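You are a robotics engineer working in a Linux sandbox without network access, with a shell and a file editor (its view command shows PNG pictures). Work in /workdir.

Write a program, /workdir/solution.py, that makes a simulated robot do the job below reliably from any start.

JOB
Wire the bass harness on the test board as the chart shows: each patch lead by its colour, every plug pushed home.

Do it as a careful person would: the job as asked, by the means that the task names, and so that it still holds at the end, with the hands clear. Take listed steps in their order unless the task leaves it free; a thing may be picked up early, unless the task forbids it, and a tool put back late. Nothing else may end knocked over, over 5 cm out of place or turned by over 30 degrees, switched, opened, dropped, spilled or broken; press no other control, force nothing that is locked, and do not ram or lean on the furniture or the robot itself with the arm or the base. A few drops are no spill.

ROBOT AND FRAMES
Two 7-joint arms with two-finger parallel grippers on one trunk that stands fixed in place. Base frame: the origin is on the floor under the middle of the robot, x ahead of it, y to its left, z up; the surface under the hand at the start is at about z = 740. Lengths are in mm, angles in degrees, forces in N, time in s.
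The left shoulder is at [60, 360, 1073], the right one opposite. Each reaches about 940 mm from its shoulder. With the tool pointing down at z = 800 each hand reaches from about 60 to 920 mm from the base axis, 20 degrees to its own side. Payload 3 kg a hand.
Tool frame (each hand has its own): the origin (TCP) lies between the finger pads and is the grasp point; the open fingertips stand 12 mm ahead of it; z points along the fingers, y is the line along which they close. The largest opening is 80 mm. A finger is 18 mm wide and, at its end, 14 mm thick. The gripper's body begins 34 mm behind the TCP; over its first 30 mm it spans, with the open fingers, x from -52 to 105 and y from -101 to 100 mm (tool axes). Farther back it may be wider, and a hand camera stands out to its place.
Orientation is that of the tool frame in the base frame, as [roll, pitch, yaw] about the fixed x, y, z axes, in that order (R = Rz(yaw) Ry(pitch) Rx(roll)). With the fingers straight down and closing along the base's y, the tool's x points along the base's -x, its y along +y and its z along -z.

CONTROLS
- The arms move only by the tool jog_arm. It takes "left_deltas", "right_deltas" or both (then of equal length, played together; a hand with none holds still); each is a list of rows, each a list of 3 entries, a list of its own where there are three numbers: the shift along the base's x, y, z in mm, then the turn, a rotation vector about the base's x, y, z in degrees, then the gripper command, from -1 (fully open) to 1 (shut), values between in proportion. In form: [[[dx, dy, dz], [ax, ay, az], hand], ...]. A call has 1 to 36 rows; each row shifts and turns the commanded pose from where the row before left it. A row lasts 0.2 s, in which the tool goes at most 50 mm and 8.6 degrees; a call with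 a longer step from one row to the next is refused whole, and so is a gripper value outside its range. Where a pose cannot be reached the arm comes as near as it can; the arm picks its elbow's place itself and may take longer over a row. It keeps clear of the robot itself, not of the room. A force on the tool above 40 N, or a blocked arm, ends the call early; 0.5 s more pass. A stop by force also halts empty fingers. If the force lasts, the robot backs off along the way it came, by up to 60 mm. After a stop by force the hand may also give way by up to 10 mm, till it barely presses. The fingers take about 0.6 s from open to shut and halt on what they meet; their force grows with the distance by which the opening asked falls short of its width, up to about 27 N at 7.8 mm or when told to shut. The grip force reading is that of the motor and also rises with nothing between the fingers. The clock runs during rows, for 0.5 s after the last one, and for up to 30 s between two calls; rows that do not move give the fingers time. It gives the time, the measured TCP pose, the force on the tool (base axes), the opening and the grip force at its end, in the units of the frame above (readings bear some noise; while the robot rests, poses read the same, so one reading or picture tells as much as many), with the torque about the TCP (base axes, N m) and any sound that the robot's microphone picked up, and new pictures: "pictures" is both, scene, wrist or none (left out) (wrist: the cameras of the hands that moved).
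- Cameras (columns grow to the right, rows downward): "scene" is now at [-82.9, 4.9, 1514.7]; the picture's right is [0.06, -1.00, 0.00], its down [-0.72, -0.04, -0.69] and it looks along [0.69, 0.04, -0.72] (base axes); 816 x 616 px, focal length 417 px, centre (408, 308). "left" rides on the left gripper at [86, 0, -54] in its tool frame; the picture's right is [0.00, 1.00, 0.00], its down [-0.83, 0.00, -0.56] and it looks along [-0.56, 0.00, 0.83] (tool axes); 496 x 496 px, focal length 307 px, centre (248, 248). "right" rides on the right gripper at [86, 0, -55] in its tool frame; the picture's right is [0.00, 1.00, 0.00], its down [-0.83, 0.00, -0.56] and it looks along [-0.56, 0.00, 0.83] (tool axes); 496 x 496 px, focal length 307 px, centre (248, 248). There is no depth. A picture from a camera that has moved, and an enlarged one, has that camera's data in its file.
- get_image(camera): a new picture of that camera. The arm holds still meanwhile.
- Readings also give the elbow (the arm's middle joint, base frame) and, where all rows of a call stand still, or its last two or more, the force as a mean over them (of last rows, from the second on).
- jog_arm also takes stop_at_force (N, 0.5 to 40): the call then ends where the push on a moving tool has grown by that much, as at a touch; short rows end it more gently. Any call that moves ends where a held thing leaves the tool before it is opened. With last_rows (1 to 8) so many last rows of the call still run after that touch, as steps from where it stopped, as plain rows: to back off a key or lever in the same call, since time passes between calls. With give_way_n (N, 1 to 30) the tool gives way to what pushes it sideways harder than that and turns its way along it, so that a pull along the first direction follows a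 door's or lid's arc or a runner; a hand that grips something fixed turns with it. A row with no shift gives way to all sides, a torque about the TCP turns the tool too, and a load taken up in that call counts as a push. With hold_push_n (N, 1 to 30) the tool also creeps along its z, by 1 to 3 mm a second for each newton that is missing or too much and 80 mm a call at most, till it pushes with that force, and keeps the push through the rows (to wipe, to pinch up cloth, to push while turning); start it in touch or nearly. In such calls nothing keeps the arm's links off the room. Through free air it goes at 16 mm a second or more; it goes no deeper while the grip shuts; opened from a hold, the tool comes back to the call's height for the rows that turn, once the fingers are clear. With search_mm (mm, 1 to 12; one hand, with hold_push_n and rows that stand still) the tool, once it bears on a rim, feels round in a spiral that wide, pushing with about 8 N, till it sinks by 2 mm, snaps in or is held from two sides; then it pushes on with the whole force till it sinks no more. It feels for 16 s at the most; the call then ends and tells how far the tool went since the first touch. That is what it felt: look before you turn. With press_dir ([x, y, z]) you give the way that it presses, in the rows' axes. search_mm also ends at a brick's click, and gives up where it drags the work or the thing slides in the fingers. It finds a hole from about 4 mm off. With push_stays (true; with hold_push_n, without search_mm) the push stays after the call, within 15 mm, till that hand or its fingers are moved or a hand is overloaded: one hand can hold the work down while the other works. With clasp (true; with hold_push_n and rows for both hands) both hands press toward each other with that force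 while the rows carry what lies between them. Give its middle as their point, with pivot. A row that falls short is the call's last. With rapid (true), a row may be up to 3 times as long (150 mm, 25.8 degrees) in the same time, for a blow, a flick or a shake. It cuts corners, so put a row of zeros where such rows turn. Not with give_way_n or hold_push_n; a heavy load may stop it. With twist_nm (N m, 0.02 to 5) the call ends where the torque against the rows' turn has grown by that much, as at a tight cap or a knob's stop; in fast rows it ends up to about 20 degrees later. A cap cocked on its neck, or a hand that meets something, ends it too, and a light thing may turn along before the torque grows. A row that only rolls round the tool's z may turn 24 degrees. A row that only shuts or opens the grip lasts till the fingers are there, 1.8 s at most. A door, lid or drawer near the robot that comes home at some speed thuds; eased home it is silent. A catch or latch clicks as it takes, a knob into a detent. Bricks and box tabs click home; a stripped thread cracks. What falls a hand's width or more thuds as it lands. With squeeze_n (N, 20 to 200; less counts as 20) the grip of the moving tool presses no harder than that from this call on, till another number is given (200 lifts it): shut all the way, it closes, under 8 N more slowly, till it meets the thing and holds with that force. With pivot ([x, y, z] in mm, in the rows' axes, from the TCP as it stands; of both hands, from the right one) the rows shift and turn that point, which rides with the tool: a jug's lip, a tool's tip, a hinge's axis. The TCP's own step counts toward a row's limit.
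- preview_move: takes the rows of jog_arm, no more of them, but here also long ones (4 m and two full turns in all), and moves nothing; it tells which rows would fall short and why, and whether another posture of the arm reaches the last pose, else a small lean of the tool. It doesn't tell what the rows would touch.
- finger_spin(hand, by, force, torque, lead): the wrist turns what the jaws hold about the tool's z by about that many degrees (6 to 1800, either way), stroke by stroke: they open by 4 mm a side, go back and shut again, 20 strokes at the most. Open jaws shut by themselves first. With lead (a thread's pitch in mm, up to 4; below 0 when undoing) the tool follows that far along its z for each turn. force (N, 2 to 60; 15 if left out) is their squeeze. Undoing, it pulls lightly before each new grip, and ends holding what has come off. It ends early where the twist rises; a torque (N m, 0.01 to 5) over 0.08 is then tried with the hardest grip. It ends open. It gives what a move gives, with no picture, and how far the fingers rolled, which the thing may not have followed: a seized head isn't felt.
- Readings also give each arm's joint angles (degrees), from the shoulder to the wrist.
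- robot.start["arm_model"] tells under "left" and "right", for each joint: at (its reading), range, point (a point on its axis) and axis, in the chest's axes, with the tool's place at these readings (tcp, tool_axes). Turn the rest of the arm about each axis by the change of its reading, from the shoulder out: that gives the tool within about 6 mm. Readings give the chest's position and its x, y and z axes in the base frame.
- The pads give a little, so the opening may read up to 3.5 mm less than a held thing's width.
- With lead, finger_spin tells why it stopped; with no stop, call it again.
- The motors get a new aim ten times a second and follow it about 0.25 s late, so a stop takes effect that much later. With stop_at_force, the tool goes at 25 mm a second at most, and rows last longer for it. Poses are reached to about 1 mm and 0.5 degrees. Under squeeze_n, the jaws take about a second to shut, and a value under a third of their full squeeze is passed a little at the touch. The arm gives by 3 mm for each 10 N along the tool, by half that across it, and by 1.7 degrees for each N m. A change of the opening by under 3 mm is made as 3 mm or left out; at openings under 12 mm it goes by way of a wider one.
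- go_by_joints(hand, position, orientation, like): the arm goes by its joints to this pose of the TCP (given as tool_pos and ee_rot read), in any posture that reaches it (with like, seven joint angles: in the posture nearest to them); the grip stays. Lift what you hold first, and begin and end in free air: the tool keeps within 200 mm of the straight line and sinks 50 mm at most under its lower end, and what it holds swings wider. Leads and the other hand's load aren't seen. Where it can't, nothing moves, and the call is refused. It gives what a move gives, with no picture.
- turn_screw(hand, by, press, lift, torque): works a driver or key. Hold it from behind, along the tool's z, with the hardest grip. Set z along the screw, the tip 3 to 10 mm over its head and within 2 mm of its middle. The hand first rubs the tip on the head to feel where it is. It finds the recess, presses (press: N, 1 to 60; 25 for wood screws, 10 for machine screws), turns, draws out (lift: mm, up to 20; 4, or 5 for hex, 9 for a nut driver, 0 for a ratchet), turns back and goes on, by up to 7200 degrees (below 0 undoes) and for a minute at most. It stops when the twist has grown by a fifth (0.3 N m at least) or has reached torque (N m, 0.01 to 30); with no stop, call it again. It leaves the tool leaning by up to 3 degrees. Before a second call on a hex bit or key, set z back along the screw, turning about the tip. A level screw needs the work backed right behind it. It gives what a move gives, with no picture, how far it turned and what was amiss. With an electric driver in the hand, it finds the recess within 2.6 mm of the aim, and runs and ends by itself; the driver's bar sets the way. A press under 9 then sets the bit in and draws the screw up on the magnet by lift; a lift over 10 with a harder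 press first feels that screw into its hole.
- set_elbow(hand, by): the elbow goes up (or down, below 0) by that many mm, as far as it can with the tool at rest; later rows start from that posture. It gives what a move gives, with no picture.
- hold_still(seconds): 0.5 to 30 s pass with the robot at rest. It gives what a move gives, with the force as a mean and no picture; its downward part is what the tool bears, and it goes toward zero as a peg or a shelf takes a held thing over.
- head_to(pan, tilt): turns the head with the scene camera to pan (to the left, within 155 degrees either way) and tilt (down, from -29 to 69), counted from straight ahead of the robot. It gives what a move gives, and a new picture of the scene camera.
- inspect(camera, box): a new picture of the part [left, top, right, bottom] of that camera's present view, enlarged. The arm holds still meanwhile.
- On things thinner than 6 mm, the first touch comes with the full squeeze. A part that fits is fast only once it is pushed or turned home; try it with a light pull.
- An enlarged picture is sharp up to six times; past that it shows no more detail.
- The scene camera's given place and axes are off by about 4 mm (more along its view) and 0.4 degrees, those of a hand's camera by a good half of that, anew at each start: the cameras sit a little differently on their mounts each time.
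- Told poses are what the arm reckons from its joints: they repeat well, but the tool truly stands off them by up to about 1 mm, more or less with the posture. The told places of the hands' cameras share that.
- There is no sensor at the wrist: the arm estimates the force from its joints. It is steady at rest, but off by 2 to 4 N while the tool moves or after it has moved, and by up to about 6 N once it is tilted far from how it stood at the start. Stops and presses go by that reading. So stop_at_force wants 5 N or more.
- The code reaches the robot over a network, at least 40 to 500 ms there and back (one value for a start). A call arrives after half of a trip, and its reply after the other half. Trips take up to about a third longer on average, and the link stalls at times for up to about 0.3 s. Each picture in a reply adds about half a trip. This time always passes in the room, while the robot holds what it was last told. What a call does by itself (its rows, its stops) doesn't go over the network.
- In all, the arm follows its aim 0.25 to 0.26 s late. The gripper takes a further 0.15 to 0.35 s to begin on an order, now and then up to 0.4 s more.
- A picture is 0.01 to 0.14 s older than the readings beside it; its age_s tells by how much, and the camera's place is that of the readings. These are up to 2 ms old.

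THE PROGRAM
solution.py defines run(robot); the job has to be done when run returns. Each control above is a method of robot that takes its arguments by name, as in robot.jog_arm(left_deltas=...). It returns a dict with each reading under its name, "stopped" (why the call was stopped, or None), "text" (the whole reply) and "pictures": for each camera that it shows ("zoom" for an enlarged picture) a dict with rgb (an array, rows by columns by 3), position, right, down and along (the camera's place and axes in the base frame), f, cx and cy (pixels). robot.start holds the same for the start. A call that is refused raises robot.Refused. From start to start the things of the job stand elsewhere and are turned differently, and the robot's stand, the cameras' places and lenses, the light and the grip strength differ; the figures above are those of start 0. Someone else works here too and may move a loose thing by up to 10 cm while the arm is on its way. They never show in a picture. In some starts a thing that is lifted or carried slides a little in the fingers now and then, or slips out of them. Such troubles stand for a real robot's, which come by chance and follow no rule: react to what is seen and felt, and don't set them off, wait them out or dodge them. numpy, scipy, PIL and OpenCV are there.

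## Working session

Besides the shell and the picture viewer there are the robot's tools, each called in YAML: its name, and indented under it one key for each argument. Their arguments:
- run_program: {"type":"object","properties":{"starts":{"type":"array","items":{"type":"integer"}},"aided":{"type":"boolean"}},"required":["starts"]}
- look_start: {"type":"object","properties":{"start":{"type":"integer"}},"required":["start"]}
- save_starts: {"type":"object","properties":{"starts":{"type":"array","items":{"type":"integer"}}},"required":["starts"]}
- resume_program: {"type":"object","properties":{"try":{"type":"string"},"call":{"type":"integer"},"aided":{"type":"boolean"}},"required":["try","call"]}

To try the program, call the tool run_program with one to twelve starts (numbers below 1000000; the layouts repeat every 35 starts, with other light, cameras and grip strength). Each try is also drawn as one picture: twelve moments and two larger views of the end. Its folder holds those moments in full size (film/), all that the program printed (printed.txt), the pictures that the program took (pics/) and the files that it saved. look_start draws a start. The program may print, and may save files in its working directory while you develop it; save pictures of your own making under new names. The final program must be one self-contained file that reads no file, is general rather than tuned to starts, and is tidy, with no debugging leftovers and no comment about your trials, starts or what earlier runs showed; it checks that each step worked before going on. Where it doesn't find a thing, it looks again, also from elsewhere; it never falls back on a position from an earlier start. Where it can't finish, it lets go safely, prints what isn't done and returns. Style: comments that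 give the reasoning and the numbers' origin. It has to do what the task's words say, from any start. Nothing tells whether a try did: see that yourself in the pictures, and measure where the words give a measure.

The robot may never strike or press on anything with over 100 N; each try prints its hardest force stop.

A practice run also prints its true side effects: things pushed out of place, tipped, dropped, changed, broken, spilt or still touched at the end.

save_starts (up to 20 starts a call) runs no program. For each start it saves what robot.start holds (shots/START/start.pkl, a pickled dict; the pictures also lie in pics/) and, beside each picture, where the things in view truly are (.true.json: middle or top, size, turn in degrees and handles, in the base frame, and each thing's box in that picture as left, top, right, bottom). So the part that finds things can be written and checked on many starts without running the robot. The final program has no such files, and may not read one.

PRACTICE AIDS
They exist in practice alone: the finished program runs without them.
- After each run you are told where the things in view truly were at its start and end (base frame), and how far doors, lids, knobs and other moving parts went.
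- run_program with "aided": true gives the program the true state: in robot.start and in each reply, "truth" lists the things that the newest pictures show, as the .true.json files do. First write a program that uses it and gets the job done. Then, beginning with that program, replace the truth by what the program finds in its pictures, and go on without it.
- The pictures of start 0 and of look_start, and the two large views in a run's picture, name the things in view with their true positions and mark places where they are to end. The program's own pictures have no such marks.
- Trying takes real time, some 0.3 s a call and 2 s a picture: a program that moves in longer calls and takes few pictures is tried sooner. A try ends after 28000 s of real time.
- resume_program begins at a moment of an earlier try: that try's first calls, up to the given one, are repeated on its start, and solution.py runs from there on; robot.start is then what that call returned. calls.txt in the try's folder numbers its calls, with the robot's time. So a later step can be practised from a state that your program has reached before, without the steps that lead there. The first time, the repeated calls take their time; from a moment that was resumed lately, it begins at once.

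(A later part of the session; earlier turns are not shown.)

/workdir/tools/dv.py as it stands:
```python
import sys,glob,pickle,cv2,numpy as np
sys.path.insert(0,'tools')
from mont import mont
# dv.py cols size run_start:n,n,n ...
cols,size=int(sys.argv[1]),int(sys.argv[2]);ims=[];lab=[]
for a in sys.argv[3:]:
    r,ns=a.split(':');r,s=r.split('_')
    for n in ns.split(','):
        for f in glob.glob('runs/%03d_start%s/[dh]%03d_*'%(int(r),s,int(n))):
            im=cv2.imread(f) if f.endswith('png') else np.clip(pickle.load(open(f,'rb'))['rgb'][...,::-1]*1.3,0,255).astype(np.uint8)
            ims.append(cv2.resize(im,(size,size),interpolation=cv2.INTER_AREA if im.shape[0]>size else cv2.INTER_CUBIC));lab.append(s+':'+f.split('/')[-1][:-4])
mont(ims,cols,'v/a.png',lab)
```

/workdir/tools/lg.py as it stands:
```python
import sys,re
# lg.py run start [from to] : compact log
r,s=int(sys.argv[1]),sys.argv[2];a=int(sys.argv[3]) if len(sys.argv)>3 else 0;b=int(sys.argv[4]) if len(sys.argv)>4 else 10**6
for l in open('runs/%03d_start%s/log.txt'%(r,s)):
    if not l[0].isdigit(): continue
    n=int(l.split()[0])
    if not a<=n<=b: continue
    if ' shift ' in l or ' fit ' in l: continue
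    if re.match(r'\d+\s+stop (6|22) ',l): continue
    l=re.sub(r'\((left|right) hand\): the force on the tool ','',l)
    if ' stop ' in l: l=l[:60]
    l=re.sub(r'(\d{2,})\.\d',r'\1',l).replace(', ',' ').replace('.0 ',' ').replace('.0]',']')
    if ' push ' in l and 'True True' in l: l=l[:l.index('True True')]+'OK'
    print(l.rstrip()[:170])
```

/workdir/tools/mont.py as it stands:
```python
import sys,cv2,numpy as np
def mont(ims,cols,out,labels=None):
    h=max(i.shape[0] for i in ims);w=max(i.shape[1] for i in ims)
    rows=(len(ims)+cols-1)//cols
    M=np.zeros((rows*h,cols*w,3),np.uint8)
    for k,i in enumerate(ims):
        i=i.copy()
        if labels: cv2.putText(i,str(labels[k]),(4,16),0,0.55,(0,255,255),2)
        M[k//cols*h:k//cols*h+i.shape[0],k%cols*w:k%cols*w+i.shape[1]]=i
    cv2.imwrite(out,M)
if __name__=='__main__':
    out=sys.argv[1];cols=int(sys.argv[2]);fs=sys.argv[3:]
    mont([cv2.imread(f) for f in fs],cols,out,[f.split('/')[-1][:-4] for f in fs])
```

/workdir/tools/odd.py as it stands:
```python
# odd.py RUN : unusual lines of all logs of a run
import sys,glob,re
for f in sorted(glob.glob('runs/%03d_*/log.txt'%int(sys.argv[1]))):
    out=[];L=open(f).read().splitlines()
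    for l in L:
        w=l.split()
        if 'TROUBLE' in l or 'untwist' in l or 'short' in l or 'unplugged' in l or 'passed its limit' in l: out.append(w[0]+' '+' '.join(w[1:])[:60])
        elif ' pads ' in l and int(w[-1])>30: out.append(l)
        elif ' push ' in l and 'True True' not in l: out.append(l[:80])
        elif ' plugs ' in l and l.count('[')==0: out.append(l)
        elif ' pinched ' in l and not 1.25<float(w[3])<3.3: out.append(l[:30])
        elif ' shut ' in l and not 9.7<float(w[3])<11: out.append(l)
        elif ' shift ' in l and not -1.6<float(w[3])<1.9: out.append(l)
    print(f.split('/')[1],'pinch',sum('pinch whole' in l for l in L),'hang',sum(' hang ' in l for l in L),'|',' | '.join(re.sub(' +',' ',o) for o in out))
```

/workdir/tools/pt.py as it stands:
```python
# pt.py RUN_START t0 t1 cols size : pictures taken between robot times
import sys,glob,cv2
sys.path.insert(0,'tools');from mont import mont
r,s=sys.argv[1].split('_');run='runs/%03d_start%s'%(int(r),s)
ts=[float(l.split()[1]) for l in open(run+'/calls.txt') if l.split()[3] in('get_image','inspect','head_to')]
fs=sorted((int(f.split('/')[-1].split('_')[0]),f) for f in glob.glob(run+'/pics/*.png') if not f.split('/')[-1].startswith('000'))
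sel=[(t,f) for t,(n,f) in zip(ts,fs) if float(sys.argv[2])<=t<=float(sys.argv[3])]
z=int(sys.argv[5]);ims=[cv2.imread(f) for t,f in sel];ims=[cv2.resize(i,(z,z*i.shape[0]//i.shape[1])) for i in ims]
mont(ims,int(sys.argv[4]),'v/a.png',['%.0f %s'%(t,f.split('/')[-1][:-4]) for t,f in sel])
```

run_program:
  starts: [151,153,154,155,156,157,161,162,163,164,165,168]

```text
start 151: the program ran to its end; ended at 562 s after 272 calls; force stops 0; side effects: none; picture: runs/027_start151/film.png
truly, at the start (base frame, mm): red patch lead middle [576.0, 301.0, 743.0]; red plug middle [669.0, 347.0, 746.0], turned -74.0 degrees; red plug middle [679.0, 311.0, 746.0], turned -74.0 degrees; white patch lead middle [580.0, -446.0, 743.0]; white plug middle [661.0, -378.0, 746.0], turned -60.0 degrees; white plug middle [680.0, -411.0, 746.0], turned -60.0 degrees; blue patch lead middle [742.0, 223.0, 743.0]; blue plug middle [833.0, 275.0, 746.0], turned -66.0 degrees; blue plug middle [848.0, 241.0, 746.0], turned -66.0 degrees; green patch lead middle [791.0, -461.0, 743.0]; green plug middle [895.0, -441.0, 746.0], turned -89.0 degrees; green plug middle [896.0, -479.0, 746.0], turned -89.0 degrees
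truly, at the end (base frame, mm): red patch lead middle [638.0, 71.0, 761.0]; white patch lead middle [632.0, 10.0, 764.0]; blue patch lead middle [633.0, -133.0, 762.0]; blue plug middle [731.0, -83.0, 780.0], turned -90.0 degrees; blue plug middle [731.0, -195.0, 780.0], turned -90.0 degrees; green patch lead middle [636.0, -200.0, 767.0]; green plug middle [731.0, -119.0, 780.0], turned -90.0 degrees; green plug middle [732.0, -283.0, 780.0], turned -90.0 degrees
All eight plugs are home.

start 153: the program ran to its end; ended at 609 s after 265 calls; force stops 0; side effects: none; picture: runs/027_start153/film.png
truly, at the start (base frame, mm): red patch lead middle [619.0, 338.0, 743.0]; red plug middle [709.0, 389.0, 746.0], turned -72.0 degrees; red plug middle [721.0, 353.0, 746.0], turned -72.0 degrees; white patch lead middle [493.0, -370.0, 743.0]; white plug middle [599.0, -378.0, 746.0], turned -105.0 degrees; white plug middle [589.0, -415.0, 746.0], turned -105.0 degrees; blue patch lead middle [480.0, 128.0, 743.0]; blue plug middle [560.0, 198.0, 746.0], turned -60.0 degrees; blue plug middle [579.0, 165.0, 746.0], turned -60.0 degrees; green patch lead middle [655.0, -429.0, 743.0]; green plug middle [754.0, -388.0, 746.0], turned -83.0 degrees; green plug middle [759.0, -426.0, 746.0], turned -83.0 degrees
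truly, at the end (base frame, mm): red patch lead middle [537.0, 71.0, 763.0]; red plug middle [629.0, 153.0, 780.0], turned -90.0 degrees; red plug middle [629.0, -11.0, 780.0], turned -90.0 degrees; white patch lead middle [532.0, 9.0, 767.0]; white plug middle [631.0, 65.0, 780.0], turned -90.0 degrees; white plug middle [631.0, -47.0, 780.0], turned -90.0 degrees; blue patch lead middle [533.0, -135.0, 760.0]; blue plug middle [631.0, -83.0, 780.0], turned -90.0 degrees; blue plug middle [631.0, -195.0, 780.0], turned -90.0 degrees; green patch lead middle [537.0, -204.0, 763.0]; green plug middle [631.0, -119.0, 780.0], turned -90.0 degrees; green plug middle [631.0, -283.0, 780.0], turned -90.0 degrees
All eight plugs are home.

start 154: the program ran to its end; ended at 614 s after 269 calls; force stops 0; side effects: none; picture: runs/027_start154/film.png
truly, at the start (base frame, mm): red patch lead middle [532.0, 510.0, 743.0]; red plug middle [627.0, 469.0, 746.0], turned -124.0 degrees; red plug middle [605.0, 437.0, 746.0], turned -124.0 degrees; white patch lead middle [469.0, -275.0, 743.0]; white plug middle [575.0, -273.0, 746.0], turned -99.0 degrees; white plug middle [569.0, -311.0, 746.0], turned -99.0 degrees; blue patch lead middle [588.0, 392.0, 743.0]; blue plug middle [694.0, 379.0, 746.0], turned -107.0 degrees; blue plug middle [682.0, 343.0, 746.0], turned -107.0 degrees; green patch lead middle [577.0, -421.0, 743.0]; green plug middle [678.0, -387.0, 746.0], turned -82.0 degrees; green plug middle [683.0, -425.0, 746.0], turned -82.0 degrees; wiring chart middle [824.0, -7.0, 873.0], turned -91.0 degrees
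truly, at the end (base frame, mm): red patch lead middle [487.0, 171.0, 763.0]; red plug middle [579.0, 89.0, 780.0], turned 90.0 degrees; red plug middle [579.0, 253.0, 779.0], turned 90.0 degrees; white patch lead middle [482.0, 110.0, 762.0]; white plug middle [581.0, 165.0, 780.0], turned -90.0 degrees; white plug middle [581.0, 53.0, 780.0], turned -90.0 degrees; blue patch lead middle [481.0, -39.0, 768.0]; blue plug middle [581.0, -95.0, 780.0], turned 90.0 degrees; blue plug middle [581.0, 17.0, 780.0], turned 90.0 degrees; green patch lead middle [485.0, -101.0, 770.0]; green plug middle [582.0, -183.0, 780.0], turned 90.0 degrees; green plug middle [581.0, -19.0, 780.0], turned 90.0 degrees
All eight plugs are home.

start 155: the program ran to its end; ended at 676 s after 273 calls; force stops 0; side effects: none; picture: runs/027_start155/film.png
truly, at the start (base frame, mm): red patch lead middle [739.0, 302.0, 743.0]; red plug middle [841.0, 314.0, 746.0], turned -94.0 degrees; red plug middle [839.0, 276.0, 746.0], turned -94.0 degrees; white patch lead middle [534.0, -425.0, 743.0]; white plug middle [615.0, -357.0, 746.0], turned -61.0 degrees; white plug middle [634.0, -390.0, 746.0], turned -61.0 degrees; blue patch lead middle [520.0, 197.0, 743.0]; blue plug middle [626.0, 201.0, 746.0], turned -98.0 degrees; blue plug middle [620.0, 164.0, 746.0], turned -98.0 degrees; green patch lead middle [759.0, -482.0, 743.0]; green plug middle [840.0, -413.0, 746.0], turned -60.0 degrees; green plug middle [859.0, -446.0, 746.0], turned -60.0 degrees
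truly, at the end (base frame, mm): red patch lead middle [590.0, 71.0, 757.0]; red plug middle [679.0, -11.0, 780.0], turned 90.0 degrees; red plug middle [679.0, 153.0, 779.0], turned 90.0 degrees; white patch lead middle [583.0, 9.0, 762.0]; white plug middle [681.0, -47.0, 780.0], turned 90.0 degrees; white plug middle [681.0, 65.0, 780.0], turned 90.0 degrees; blue patch lead middle [583.0, -140.0, 760.0]; blue plug middle [681.0, -83.0, 780.0], turned -90.0 degrees; blue plug middle [681.0, -195.0, 780.0], turned -90.0 degrees; green patch lead middle [587.0, -200.0, 763.0]; green plug middle [681.0, -119.0, 780.0], turned -90.0 degrees; green plug middle [681.0, -283.0, 780.0], turned -90.0 degrees
All eight plugs are home.

start 156: the program ran to its end; ended at 1522 s after 657 calls; force stops 0; side effects: blue patch lead a on the floor; blue patch lead b on the floor; picture: runs/027_start156/film.png
truly, at the start (base frame, mm): red patch lead middle [658.0, 343.0, 743.0]; red plug middle [761.0, 348.0, 746.0], turned -98.0 degrees; red plug middle [756.0, 310.0, 746.0], turned -98.0 degrees; white patch lead middle [691.0, -391.0, 743.0]; white plug middle [795.0, -381.0, 746.0], turned -126.0 degrees; white plug middle [773.0, -412.0, 746.0], turned -126.0 degrees; blue patch lead middle [720.0, 179.0, 743.0]; blue plug middle [823.0, 204.0, 746.0], turned -87.0 degrees; blue plug middle [826.0, 167.0, 746.0], turned -87.0 degrees; green patch lead middle [513.0, -508.0, 743.0]; green plug middle [614.0, -476.0, 746.0], turned -83.0 degrees; green plug middle [618.0, -514.0, 746.0], turned -83.0 degrees; wiring chart middle [856.0, -80.0, 873.0], turned -84.0 degrees
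truly, at the end (base frame, mm): red patch lead middle [536.0, 21.0, 767.0]; red plug middle [629.0, -61.0, 780.0], turned 90.0 degrees; red plug middle [629.0, 103.0, 780.0], turned 90.0 degrees; white patch lead middle [539.0, -47.0, 765.0]; white plug middle [631.0, 15.0, 780.0], turned -90.0 degrees; white plug middle [631.0, -97.0, 780.0], turned 92.0 degrees; green patch lead middle [538.0, -250.0, 761.0]; green plug middle [631.0, -169.0, 780.0], turned -90.0 degrees; green plug middle [632.0, -333.0, 780.0], turned -90.0 degrees
Trying again: the fingers missed the blue cord.
Trying again: the blue lead slipped out of the fingers.
Trying again: the right arm met with a force.
Trying again: the blue lead is nowhere to be seen.
Trying again: the blue lead is nowhere to be seen.
Trying again: the blue lead is nowhere to be seen.
Trying again: the blue lead is nowhere to be seen.
Trying again: the blue lead is nowhere to be seen.
Trying again: the blue lead is nowhere to be seen.
Trying again: the blue lead is nowhere to be seen.
Trying again: the blue lead is nowhere to be seen.
Trying again: the blue lead is nowhere to be seen.
Trying again: the blue lead is nowhere to be seen.
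Trying again: the blue lead is nowhere to be seen.
Trying again: the blue lead is nowhere to be seen.
Stopped: debug time cap.
Not done, these leads aren't home: blue.

start 157: the program ran to its end; ended at 700 s after 321 calls; force stops 0; side effects: none; picture: runs/027_start157/film.png
truly, at the start (base frame, mm): red patch lead middle [760.0, 374.0, 743.0]; red plug middle [857.0, 340.0, 746.0], turned -117.0 degrees; red plug middle [840.0, 306.0, 746.0], turned -116.0 degrees; white patch lead middle [710.0, -371.0, 743.0]; white plug middle [800.0, -331.0, 746.0], turned -61.0 degrees; white plug middle [818.0, -364.0, 746.0], turned -61.0 degrees; blue patch lead middle [643.0, 325.0, 743.0]; blue plug middle [747.0, 345.0, 746.0], turned -90.0 degrees; blue plug middle [747.0, 307.0, 746.0], turned -90.0 degrees; green patch lead middle [660.0, -421.0, 743.0]; green plug middle [764.0, -404.0, 746.0], turned -91.0 degrees; green plug middle [764.0, -442.0, 746.0], turned -91.0 degrees; wiring chart middle [903.0, 51.0, 873.0], turned -93.0 degrees
truly, at the end (base frame, mm): red patch lead middle [587.0, 119.0, 765.0]; red plug middle [679.0, 39.0, 780.0], turned 90.0 degrees; red plug middle [679.0, 203.0, 780.0], turned 90.0 degrees; white patch lead middle [584.0, 45.0, 764.0]; white plug middle [681.0, 3.0, 780.0], turned 90.0 degrees; white plug middle [681.0, 115.0, 780.0], turned 90.0 degrees; blue patch lead middle [583.0, -87.0, 759.0]; blue plug middle [681.0, -33.0, 780.0], turned -90.0 degrees; blue plug middle [681.0, -145.0, 780.0], turned -90.0 degrees; green patch lead middle [596.0, -150.0, 768.0]; green plug middle [682.0, -233.0, 780.0], turned -90.0 degrees; green plug middle [681.0, -69.0, 780.0], turned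 -89.0 degrees
All eight plugs are home.

start 161: the program ran to its end; ended at 557 s after 266 calls; force stops 0; side effects: none; picture: runs/027_start161/film.png
truly, at the start (base frame, mm): red patch lead middle [512.0, 384.0, 743.0]; red plug middle [615.0, 397.0, 746.0], turned -93.0 degrees; red plug middle [613.0, 359.0, 746.0], turned -93.0 degrees; white patch lead middle [670.0, -399.0, 743.0]; white plug middle [747.0, -327.0, 746.0], turned -58.0 degrees; white plug middle [768.0, -359.0, 746.0], turned -58.0 degrees; blue patch lead middle [555.0, 321.0, 743.0]; blue plug middle [661.0, 314.0, 746.0], turned -104.0 degrees; blue plug middle [652.0, 277.0, 746.0], turned -104.0 degrees; green patch lead middle [586.0, -497.0, 743.0]; green plug middle [689.0, -473.0, 746.0], turned -88.0 degrees; green plug middle [691.0, -511.0, 746.0], turned -88.0 degrees; wiring chart middle [811.0, 13.0, 873.0], turned -85.0 degrees
truly, at the end (base frame, mm): red patch lead middle [486.0, 71.0, 767.0]; red plug middle [579.0, -11.0, 780.0], turned 90.0 degrees; red plug middle [579.0, 153.0, 780.0], turned 90.0 degrees; white patch lead middle [481.0, 9.0, 768.0]; white plug middle [581.0, -47.0, 780.0], turned 90.0 degrees; white plug middle [581.0, 65.0, 780.0], turned 90.0 degrees; blue patch lead middle [482.0, -140.0, 763.0]; blue plug middle [581.0, -195.0, 780.0], turned 90.0 degrees; blue plug middle [581.0, -83.0, 780.0], turned 90.0 degrees; green patch lead middle [487.0, -200.0, 764.0]; green plug middle [581.0, -119.0, 780.0], turned -90.0 degrees; green plug middle [581.0, -283.0, 780.0], turned -90.0 degrees
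All eight plugs are home.

start 162: the program ran to its end; ended at 594 s after 264 calls; force stops 0; side effects: none; picture: runs/027_start162/film.png
truly, at the start (base frame, mm): red patch lead middle [658.0, 422.0, 743.0]; red plug middle [758.0, 446.0, 746.0], turned -87.0 degrees; red plug middle [760.0, 408.0, 746.0], turned -87.0 degrees; white patch lead middle [523.0, -275.0, 743.0]; white plug middle [619.0, -319.0, 746.0], turned -125.0 degrees; white plug middle [597.0, -350.0, 746.0], turned -125.0 degrees; blue patch lead middle [691.0, 291.0, 743.0]; blue plug middle [797.0, 300.0, 746.0], turned -95.0 degrees; blue plug middle [794.0, 262.0, 746.0], turned -95.0 degrees; green patch lead middle [702.0, -333.0, 743.0]; green plug middle [809.0, -345.0, 746.0], turned -123.0 degrees; green plug middle [789.0, -377.0, 746.0], turned -123.0 degrees
truly, at the end (base frame, mm): red patch lead middle [538.0, 120.0, 761.0]; red plug middle [629.0, 203.0, 780.0], turned -90.0 degrees; red plug middle [629.0, 39.0, 780.0], turned -90.0 degrees; white patch lead middle [532.0, 59.0, 761.0]; white plug middle [631.0, 115.0, 780.0], turned -90.0 degrees; white plug middle [631.0, 3.0, 780.0], turned -90.0 degrees; blue patch lead middle [532.0, -90.0, 764.0]; blue plug middle [632.0, -145.0, 780.0], turned 90.0 degrees; blue plug middle [632.0, -33.0, 780.0], turned 90.0 degrees; green patch lead middle [537.0, -157.0, 766.0]; green plug middle [631.0, -69.0, 780.0], turned -90.0 degrees; green plug middle [632.0, -233.0, 780.0], turned -90.0 degrees
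All eight plugs are home.

start 163: the program ran to its end; ended at 773 s after 317 calls; force stops 0; side effects: none; picture: runs/027_start163/film.png
truly, at the start (base frame, mm): red patch lead middle [741.0, 377.0, 743.0]; red plug middle [833.0, 424.0, 746.0], turned -73.0 degrees; red plug middle [844.0, 388.0, 746.0], turned -73.0 degrees; white patch lead middle [748.0, -362.0, 743.0]; white plug middle [847.0, -326.0, 746.0], turned -80.0 degrees; white plug middle [854.0, -363.0, 746.0], turned -80.0 degrees; blue patch lead middle [754.0, 274.0, 743.0]; blue plug middle [856.0, 267.0, 746.0], turned -96.0 degrees; blue plug middle [852.0, 229.0, 746.0], turned -96.0 degrees; green patch lead middle [779.0, -494.0, 743.0]; green plug middle [854.0, -419.0, 746.0], turned -55.0 degrees; green plug middle [876.0, -450.0, 746.0], turned -55.0 degrees
truly, at the end (base frame, mm): red patch lead middle [588.0, 121.0, 764.0]; red plug middle [679.0, 203.0, 780.0], turned -90.0 degrees; red plug middle [679.0, 39.0, 780.0], turned -90.0 degrees; white patch lead middle [581.0, 59.0, 767.0]; white plug middle [681.0, 3.0, 780.0], turned 90.0 degrees; white plug middle [681.0, 115.0, 780.0], turned 90.0 degrees; blue patch lead middle [583.0, -96.0, 766.0]; blue plug middle [681.0, -145.0, 780.0], turned 91.0 degrees; blue plug middle [681.0, -33.0, 780.0], turned 90.0 degrees; green patch lead middle [586.0, -151.0, 769.0]; green plug middle [681.0, -233.0, 780.0], turned 90.0 degrees; green plug middle [681.0, -69.0, 780.0], turned 90.0 degrees
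Trying again: the fingers came down on something.
All eight plugs are home.

start 164: the program ran to its end; ended at 572 s after 261 calls; force stops 1, the hardest at 40 N; side effects: none; picture: runs/027_start164/film.png
truly, at the start (base frame, mm): red patch lead middle [664.0, 325.0, 743.0]; red plug middle [767.0, 337.0, 746.0], turned -94.0 degrees; red plug middle [765.0, 299.0, 746.0], turned -94.0 degrees; white patch lead middle [583.0, -404.0, 743.0]; white plug middle [668.0, -340.0, 746.0], turned -63.0 degrees; white plug middle [685.0, -374.0, 746.0], turned -63.0 degrees; blue patch lead middle [769.0, 263.0, 743.0]; blue plug middle [874.0, 238.0, 746.0], turned -119.0 degrees; blue plug middle [856.0, 205.0, 746.0], turned -119.0 degrees; green patch lead middle [781.0, -486.0, 743.0]; green plug middle [886.0, -501.0, 746.0], turned -109.0 degrees; green plug middle [874.0, -537.0, 746.0], turned -109.0 degrees
truly, at the end (base frame, mm): red patch lead middle [637.0, 21.0, 765.0]; red plug middle [729.0, -61.0, 780.0], turned 90.0 degrees; red plug middle [729.0, 103.0, 780.0], turned 90.0 degrees; white patch lead middle [632.0, -42.0, 764.0]; white plug middle [731.0, -97.0, 780.0], turned 90.0 degrees; white plug middle [731.0, 15.0, 780.0], turned 90.0 degrees; blue patch lead middle [633.0, -184.0, 761.0]; blue plug middle [731.0, -245.0, 780.0], turned 90.0 degrees; blue plug middle [731.0, -133.0, 780.0], turned 90.0 degrees; green patch lead middle [637.0, -250.0, 763.0]; green plug middle [731.0, -169.0, 780.0], turned -90.0 degrees; green plug middle [731.0, -333.0, 780.0], turned -90.0 degrees
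All eight plugs are home.

start 165: the program ran to its end; ended at 616 s after 282 calls; force stops 0; side effects: none; picture: runs/027_start165/film.png
truly, at the start (base frame, mm): red patch lead middle [740.0, 357.0, 743.0]; red plug middle [840.0, 363.0, 746.0], turned -90.0 degrees; red plug middle [841.0, 325.0, 746.0], turned -90.0 degrees; white patch lead middle [797.0, -325.0, 743.0]; white plug middle [870.0, -248.0, 746.0], turned -54.0 degrees; white plug middle [892.0, -279.0, 746.0], turned -54.0 degrees; blue patch lead middle [577.0, 291.0, 743.0]; blue plug middle [671.0, 340.0, 746.0], turned -73.0 degrees; blue plug middle [682.0, 303.0, 746.0], turned -73.0 degrees; green patch lead middle [634.0, -417.0, 743.0]; green plug middle [739.0, -431.0, 746.0], turned -108.0 degrees; green plug middle [728.0, -467.0, 746.0], turned -108.0 degrees
truly, at the end (base frame, mm): red patch lead middle [587.0, 117.0, 766.0]; red plug middle [679.0, 39.0, 780.0], turned 90.0 degrees; red plug middle [679.0, 203.0, 780.0], turned 90.0 degrees; white patch lead middle [581.0, 59.0, 767.0]; white plug middle [681.0, 3.0, 780.0], turned 90.0 degrees; white plug middle [681.0, 115.0, 780.0], turned 90.0 degrees; blue patch lead middle [582.0, -88.0, 761.0]; blue plug middle [681.0, -33.0, 780.0], turned -90.0 degrees; blue plug middle [682.0, -145.0, 780.0], turned -90.0 degrees; green patch lead middle [587.0, -151.0, 764.0]; green plug middle [681.0, -69.0, 780.0], turned -90.0 degrees; green plug middle [682.0, -233.0, 780.0], turned -90.0 degrees
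All eight plugs are home.

start 168: the program ran to its end; ended at 552 s after 265 calls; force stops 0; side effects: none; picture: runs/027_start168/film.png
truly, at the start (base frame, mm): red patch lead middle [437.0, 329.0, 743.0]; red plug middle [532.0, 370.0, 746.0], turned -78.0 degrees; red plug middle [541.0, 333.0, 746.0], turned -78.0 degrees; white patch lead middle [432.0, -415.0, 743.0]; white plug middle [522.0, -359.0, 746.0], turned -69.0 degrees; white plug middle [536.0, -394.0, 746.0], turned -69.0 degrees; blue patch lead middle [435.0, 220.0, 743.0]; blue plug middle [541.0, 213.0, 746.0], turned -104.0 degrees; blue plug middle [532.0, 177.0, 746.0], turned -104.0 degrees; green patch lead middle [582.0, -479.0, 743.0]; green plug middle [668.0, -417.0, 746.0], turned -65.0 degrees; green plug middle [684.0, -452.0, 746.0], turned -65.0 degrees; wiring chart middle [802.0, -18.0, 873.0], turned -85.0 degrees
truly, at the end (base frame, mm): red patch lead middle [488.0, 71.0, 761.0]; red plug middle [579.0, 153.0, 780.0], turned -90.0 degrees; red plug middle [579.0, -11.0, 780.0], turned -90.0 degrees; white patch lead middle [481.0, 9.0, 770.0]; white plug middle [581.0, -47.0, 780.0], turned 90.0 degrees; white plug middle [581.0, 65.0, 780.0], turned 90.0 degrees; blue patch lead middle [482.0, -140.0, 764.0]; blue plug middle [581.0, -195.0, 780.0], turned 90.0 degrees; blue plug middle [581.0, -83.0, 780.0], turned 90.0 degrees; green patch lead middle [486.0, -201.0, 766.0]; green plug middle [581.0, -119.0, 780.0], turned -90.0 degrees; green plug middle [581.0, -283.0, 780.0], turned -90.0 degrees
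All eight plugs are home.
```

```bash
cd /workdir; python3 tools/odd.py 27 | cut -c1-420; grep -n "lead blue" runs/027_start156/log.txt | head; python3 tools/lg.py 27 156 48 100 | cut -c1-220
```

```text
027_start151 pinch 4 hang 0 | 68 t365 push 4 True False [-12.6, 0.4, 0.1, -0.2, -0.7, -0.3] [0.4, -1.7, 1.6]
027_start153 pinch 4 hang 0 | 
027_start154 pinch 4 hang 0 | 32 pads 43
027_start155 pinch 3 hang 2 | 108 shift red -2.0 112
027_start156 pinch 5 hang 3 | 34 t210 shut 2.2 | 50 t315 unplugged 1 10.0 True | 56 t356 push 1 True False [-12.8, -0.5, 0.1, -0.2, -0.3, 0.5] [0.6, 0.2, -0.5] | 64 t407 unplugged 1 10.0 True | 88 t530 pinched 1.0 [-0.1, 0.6 | 89 t530 TROUBLE the fingers missed the blue cord | 99 t594 TROUBLE the blue lead slipped out of the fingers | 105 t641 TROUBLE the right arm met with a force | 111 t774 TROUBLE the blue lead is
027_start157 pinch 4 hang 2 | 79 t499 unplugged 4 10.2 True
027_start161 pinch 4 hang 0 | 
027_start162 pinch 4 hang 0 | 
027_start163 pinch 5 hang 0 | 76 t452 TROUBLE the fingers came down on something
027_start164 pinch 4 hang 0 | 13 stop None 5 1 (right hand): the force on the tool passed its
027_start165 pinch 4 hang 0 | 
027_start168 pinch 4 hang 0 | 104 untwist [143.6, -47.1, -119.0, 124.6, -75.6, 43.1, 75.4] [-9
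80:80 t512 lead blue 2 176 167.8 True {'green': (np.float64(0.0), np.float64(0.0))} False
90:90 t553 lead blue 2 175 166.6 True {'green': (np.float64(0.0), np.float64(0.0))} False
101:101 t619 lead blue 2 249 325.4 False {'green': (np.float64(0.0), np.float64(0.0))} False
48 t294 no grip 3 0 False 0.2 False
49 t311 shut 10
50 t315 unplugged 1 10 True
51 t315 hang 15 130 left
53 t344 held [2.8 0.4 -6.7] 0.2 10
54    resync [608 14 785 0 14 0.3] [-0.3 1 2.5 -0.1 0.7 -0.5] [0.4 0.9 1.4] [47 39 -14 113 0.3 15 37]
56 t356 push 1 True False [-12 -0.5 0.1 -0.2 -0.3 0.5] [0.6 0.2 -0.5]
58 t360 held [2.7 0.1 -6.6] 0.1 10
60 t373 push 1 OK
61 t386 plugs white [-98 2 -90 10]
62 t386 no grip 3 0 False 1.5 False
63 t404 shut 10
64 t407 unplugged 1 10 True
65 t407 hang 15 130 left
67 t436 held [3.6 0.2 -6] 0.2 10
69 t447 push 1 OK
70 t461 plugs white [-124 0.3 10 10]
71 t461 grip 3 right 0 15 23 0 25 253 False
72    ring [0.2 -0.2 0.1] 0.800000011920929
73 t467 hover 41
75 t474 shut 10
77 t479 held [0.4 -0.2 -2.8] -16 10
79 t490 push 3 OK
80 t512 lead blue 2 176 167 True {'green': (np.float64(0.0) np.float64(0.0))} False
81 t512 no grip None 0 False 0 False
82 t512 no grip None 0 False 0 False
83 t512 no grip None 0 False 0 True
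84 t512 no grip None 10 False 0 True
85 t512 pinch whole left [648 178 754 96 -32 0] 22 167 [558 -189 952 -89 -0 0]
86    resync [648 178 786 96 -32 0] [0.8 -1 -2.2 -0.2 0.3 0] [1.2 0.5 -0.2] [23 37 -11 111 67 39 54]
88 t530 pinched 1 [-0.1 0.6 0.6 0.2 -0 0.1]
89 t530 TROUBLE the fingers missed the blue cord
90 t553 lead blue 2 175 166 True {'green': (np.float64(0.0) np.float64(0.0))} False
91 t553 no grip None 0 False 0 False
92 t553 no grip None 0 False 0 False
93 t553 no grip None 0 False 0 True
94 t553 no grip None 8 False 0 True
95 t553 pinch whole left [648 179 754 96 -32 0] 22 164 [558 -189 955 -89 -0 0]
96    resync [648 179 786 96 -32 0] [-0.6 0.1 -2.4 -0.4 0.1 -0.1] [0.2 0.5 0.2] [34 40 -23 111 74 45 51]
98 t572 pinched 1.4 [-0 0.3 0.5 0.1 -0.3 0.2]
99 t594 TROUBLE the blue lead slipped out of the fingers
100    resync [400 515 1060 0 0 0] [0.2 0.1 -3.1 -0.5 0.2 -0.1] [-0.2 0.3 -0.4] [11 -36 -33 149 -21 63 -7.3]
```

```bash
cd /workdir; python3 tools/lg.py 27 156 100 112 | cut -c1-220; awk '$2>570 && $2<665' runs/027_start156/calls.txt | tr '\n' ';'; python3 tools/dv.py 4 450 27_156:85,95,101,102,103,104; cp v/a.png v/b.png; python3 tools/pt.py 27_156 595 690 4 420
```

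```text
100    resync [400 515 1060 0 0 0] [0.2 0.1 -3.1 -0.5 0.2 -0.1] [-0.2 0.3 -0.4] [11 -36 -33 149 -21 63 -7.3]
101 t619 lead blue 2 249 325 False {'green': (np.float64(0.0) np.float64(0.0))} False
102 t619 pinch whole right [670 -192 845 -8.9 0 0] 22 144 [583 -189 975 90 0 0]
103 t633 pinched 2 [0.1 1 -3.8 -0.1 0.2 -0.3]
104    stop 15 36 36 changed by as much as  was asked; the c
105 t641 TROUBLE the right arm met with a force
106 t683 lead green 2 175 164 True {'blue': (np.float64(0.0) np.float64(0.0))} True
107 t683 pinch whole right [442 -520 752 -72 0 0] 22 163 [558 -329 957 -89 -0 0]
109 t696 pinched 2 [0.4 -0.3 0.2 -0.2 0 0.3]
110    pads 5
111 t774 TROUBLE the blue lead is nowhere to be seen
112    untwist [127 -47 -120 72 -38 102 3.8] [-8.6 -31 -15 150 -8.7 60 -17]
240 570.5 s jog_arm;241 572.7 s jog_arm;242 580.6 s jog_arm;243 586.2 s jog_arm;244 594.5 s jog_arm;245 596.6 s jog_arm;246 598.4 s jog_arm;247 603.6 s jog_arm;248 605.0 s jog_arm;249 606.5 s jog_arm;250 606.9 s get_image;251 607.9 s inspect;252 609.5 s inspect;253 614.8 s jog_arm;254 615.0 s get_image;255 617.2 s jog_arm;256 617.4 s get_image;257 619.4 s jog_arm;258 619.6 s get_image;259 625.3 s jog_arm;260 625.6 s get_image;261 627.0 s jog_arm;262 631.0 s jog_arm;263 633.1 s jog_arm;264 641.4 s jog_arm;265 649.4 s jog_arm;266 651.5 s jog_arm;267 653.3 s jog_arm;268 657.1 s jog_arm;269 657.4 s get_image;270 658.6 s inspect;271 659.9 s inspect;272 664.4 s jog_arm;273 664.6 s get_image;
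```

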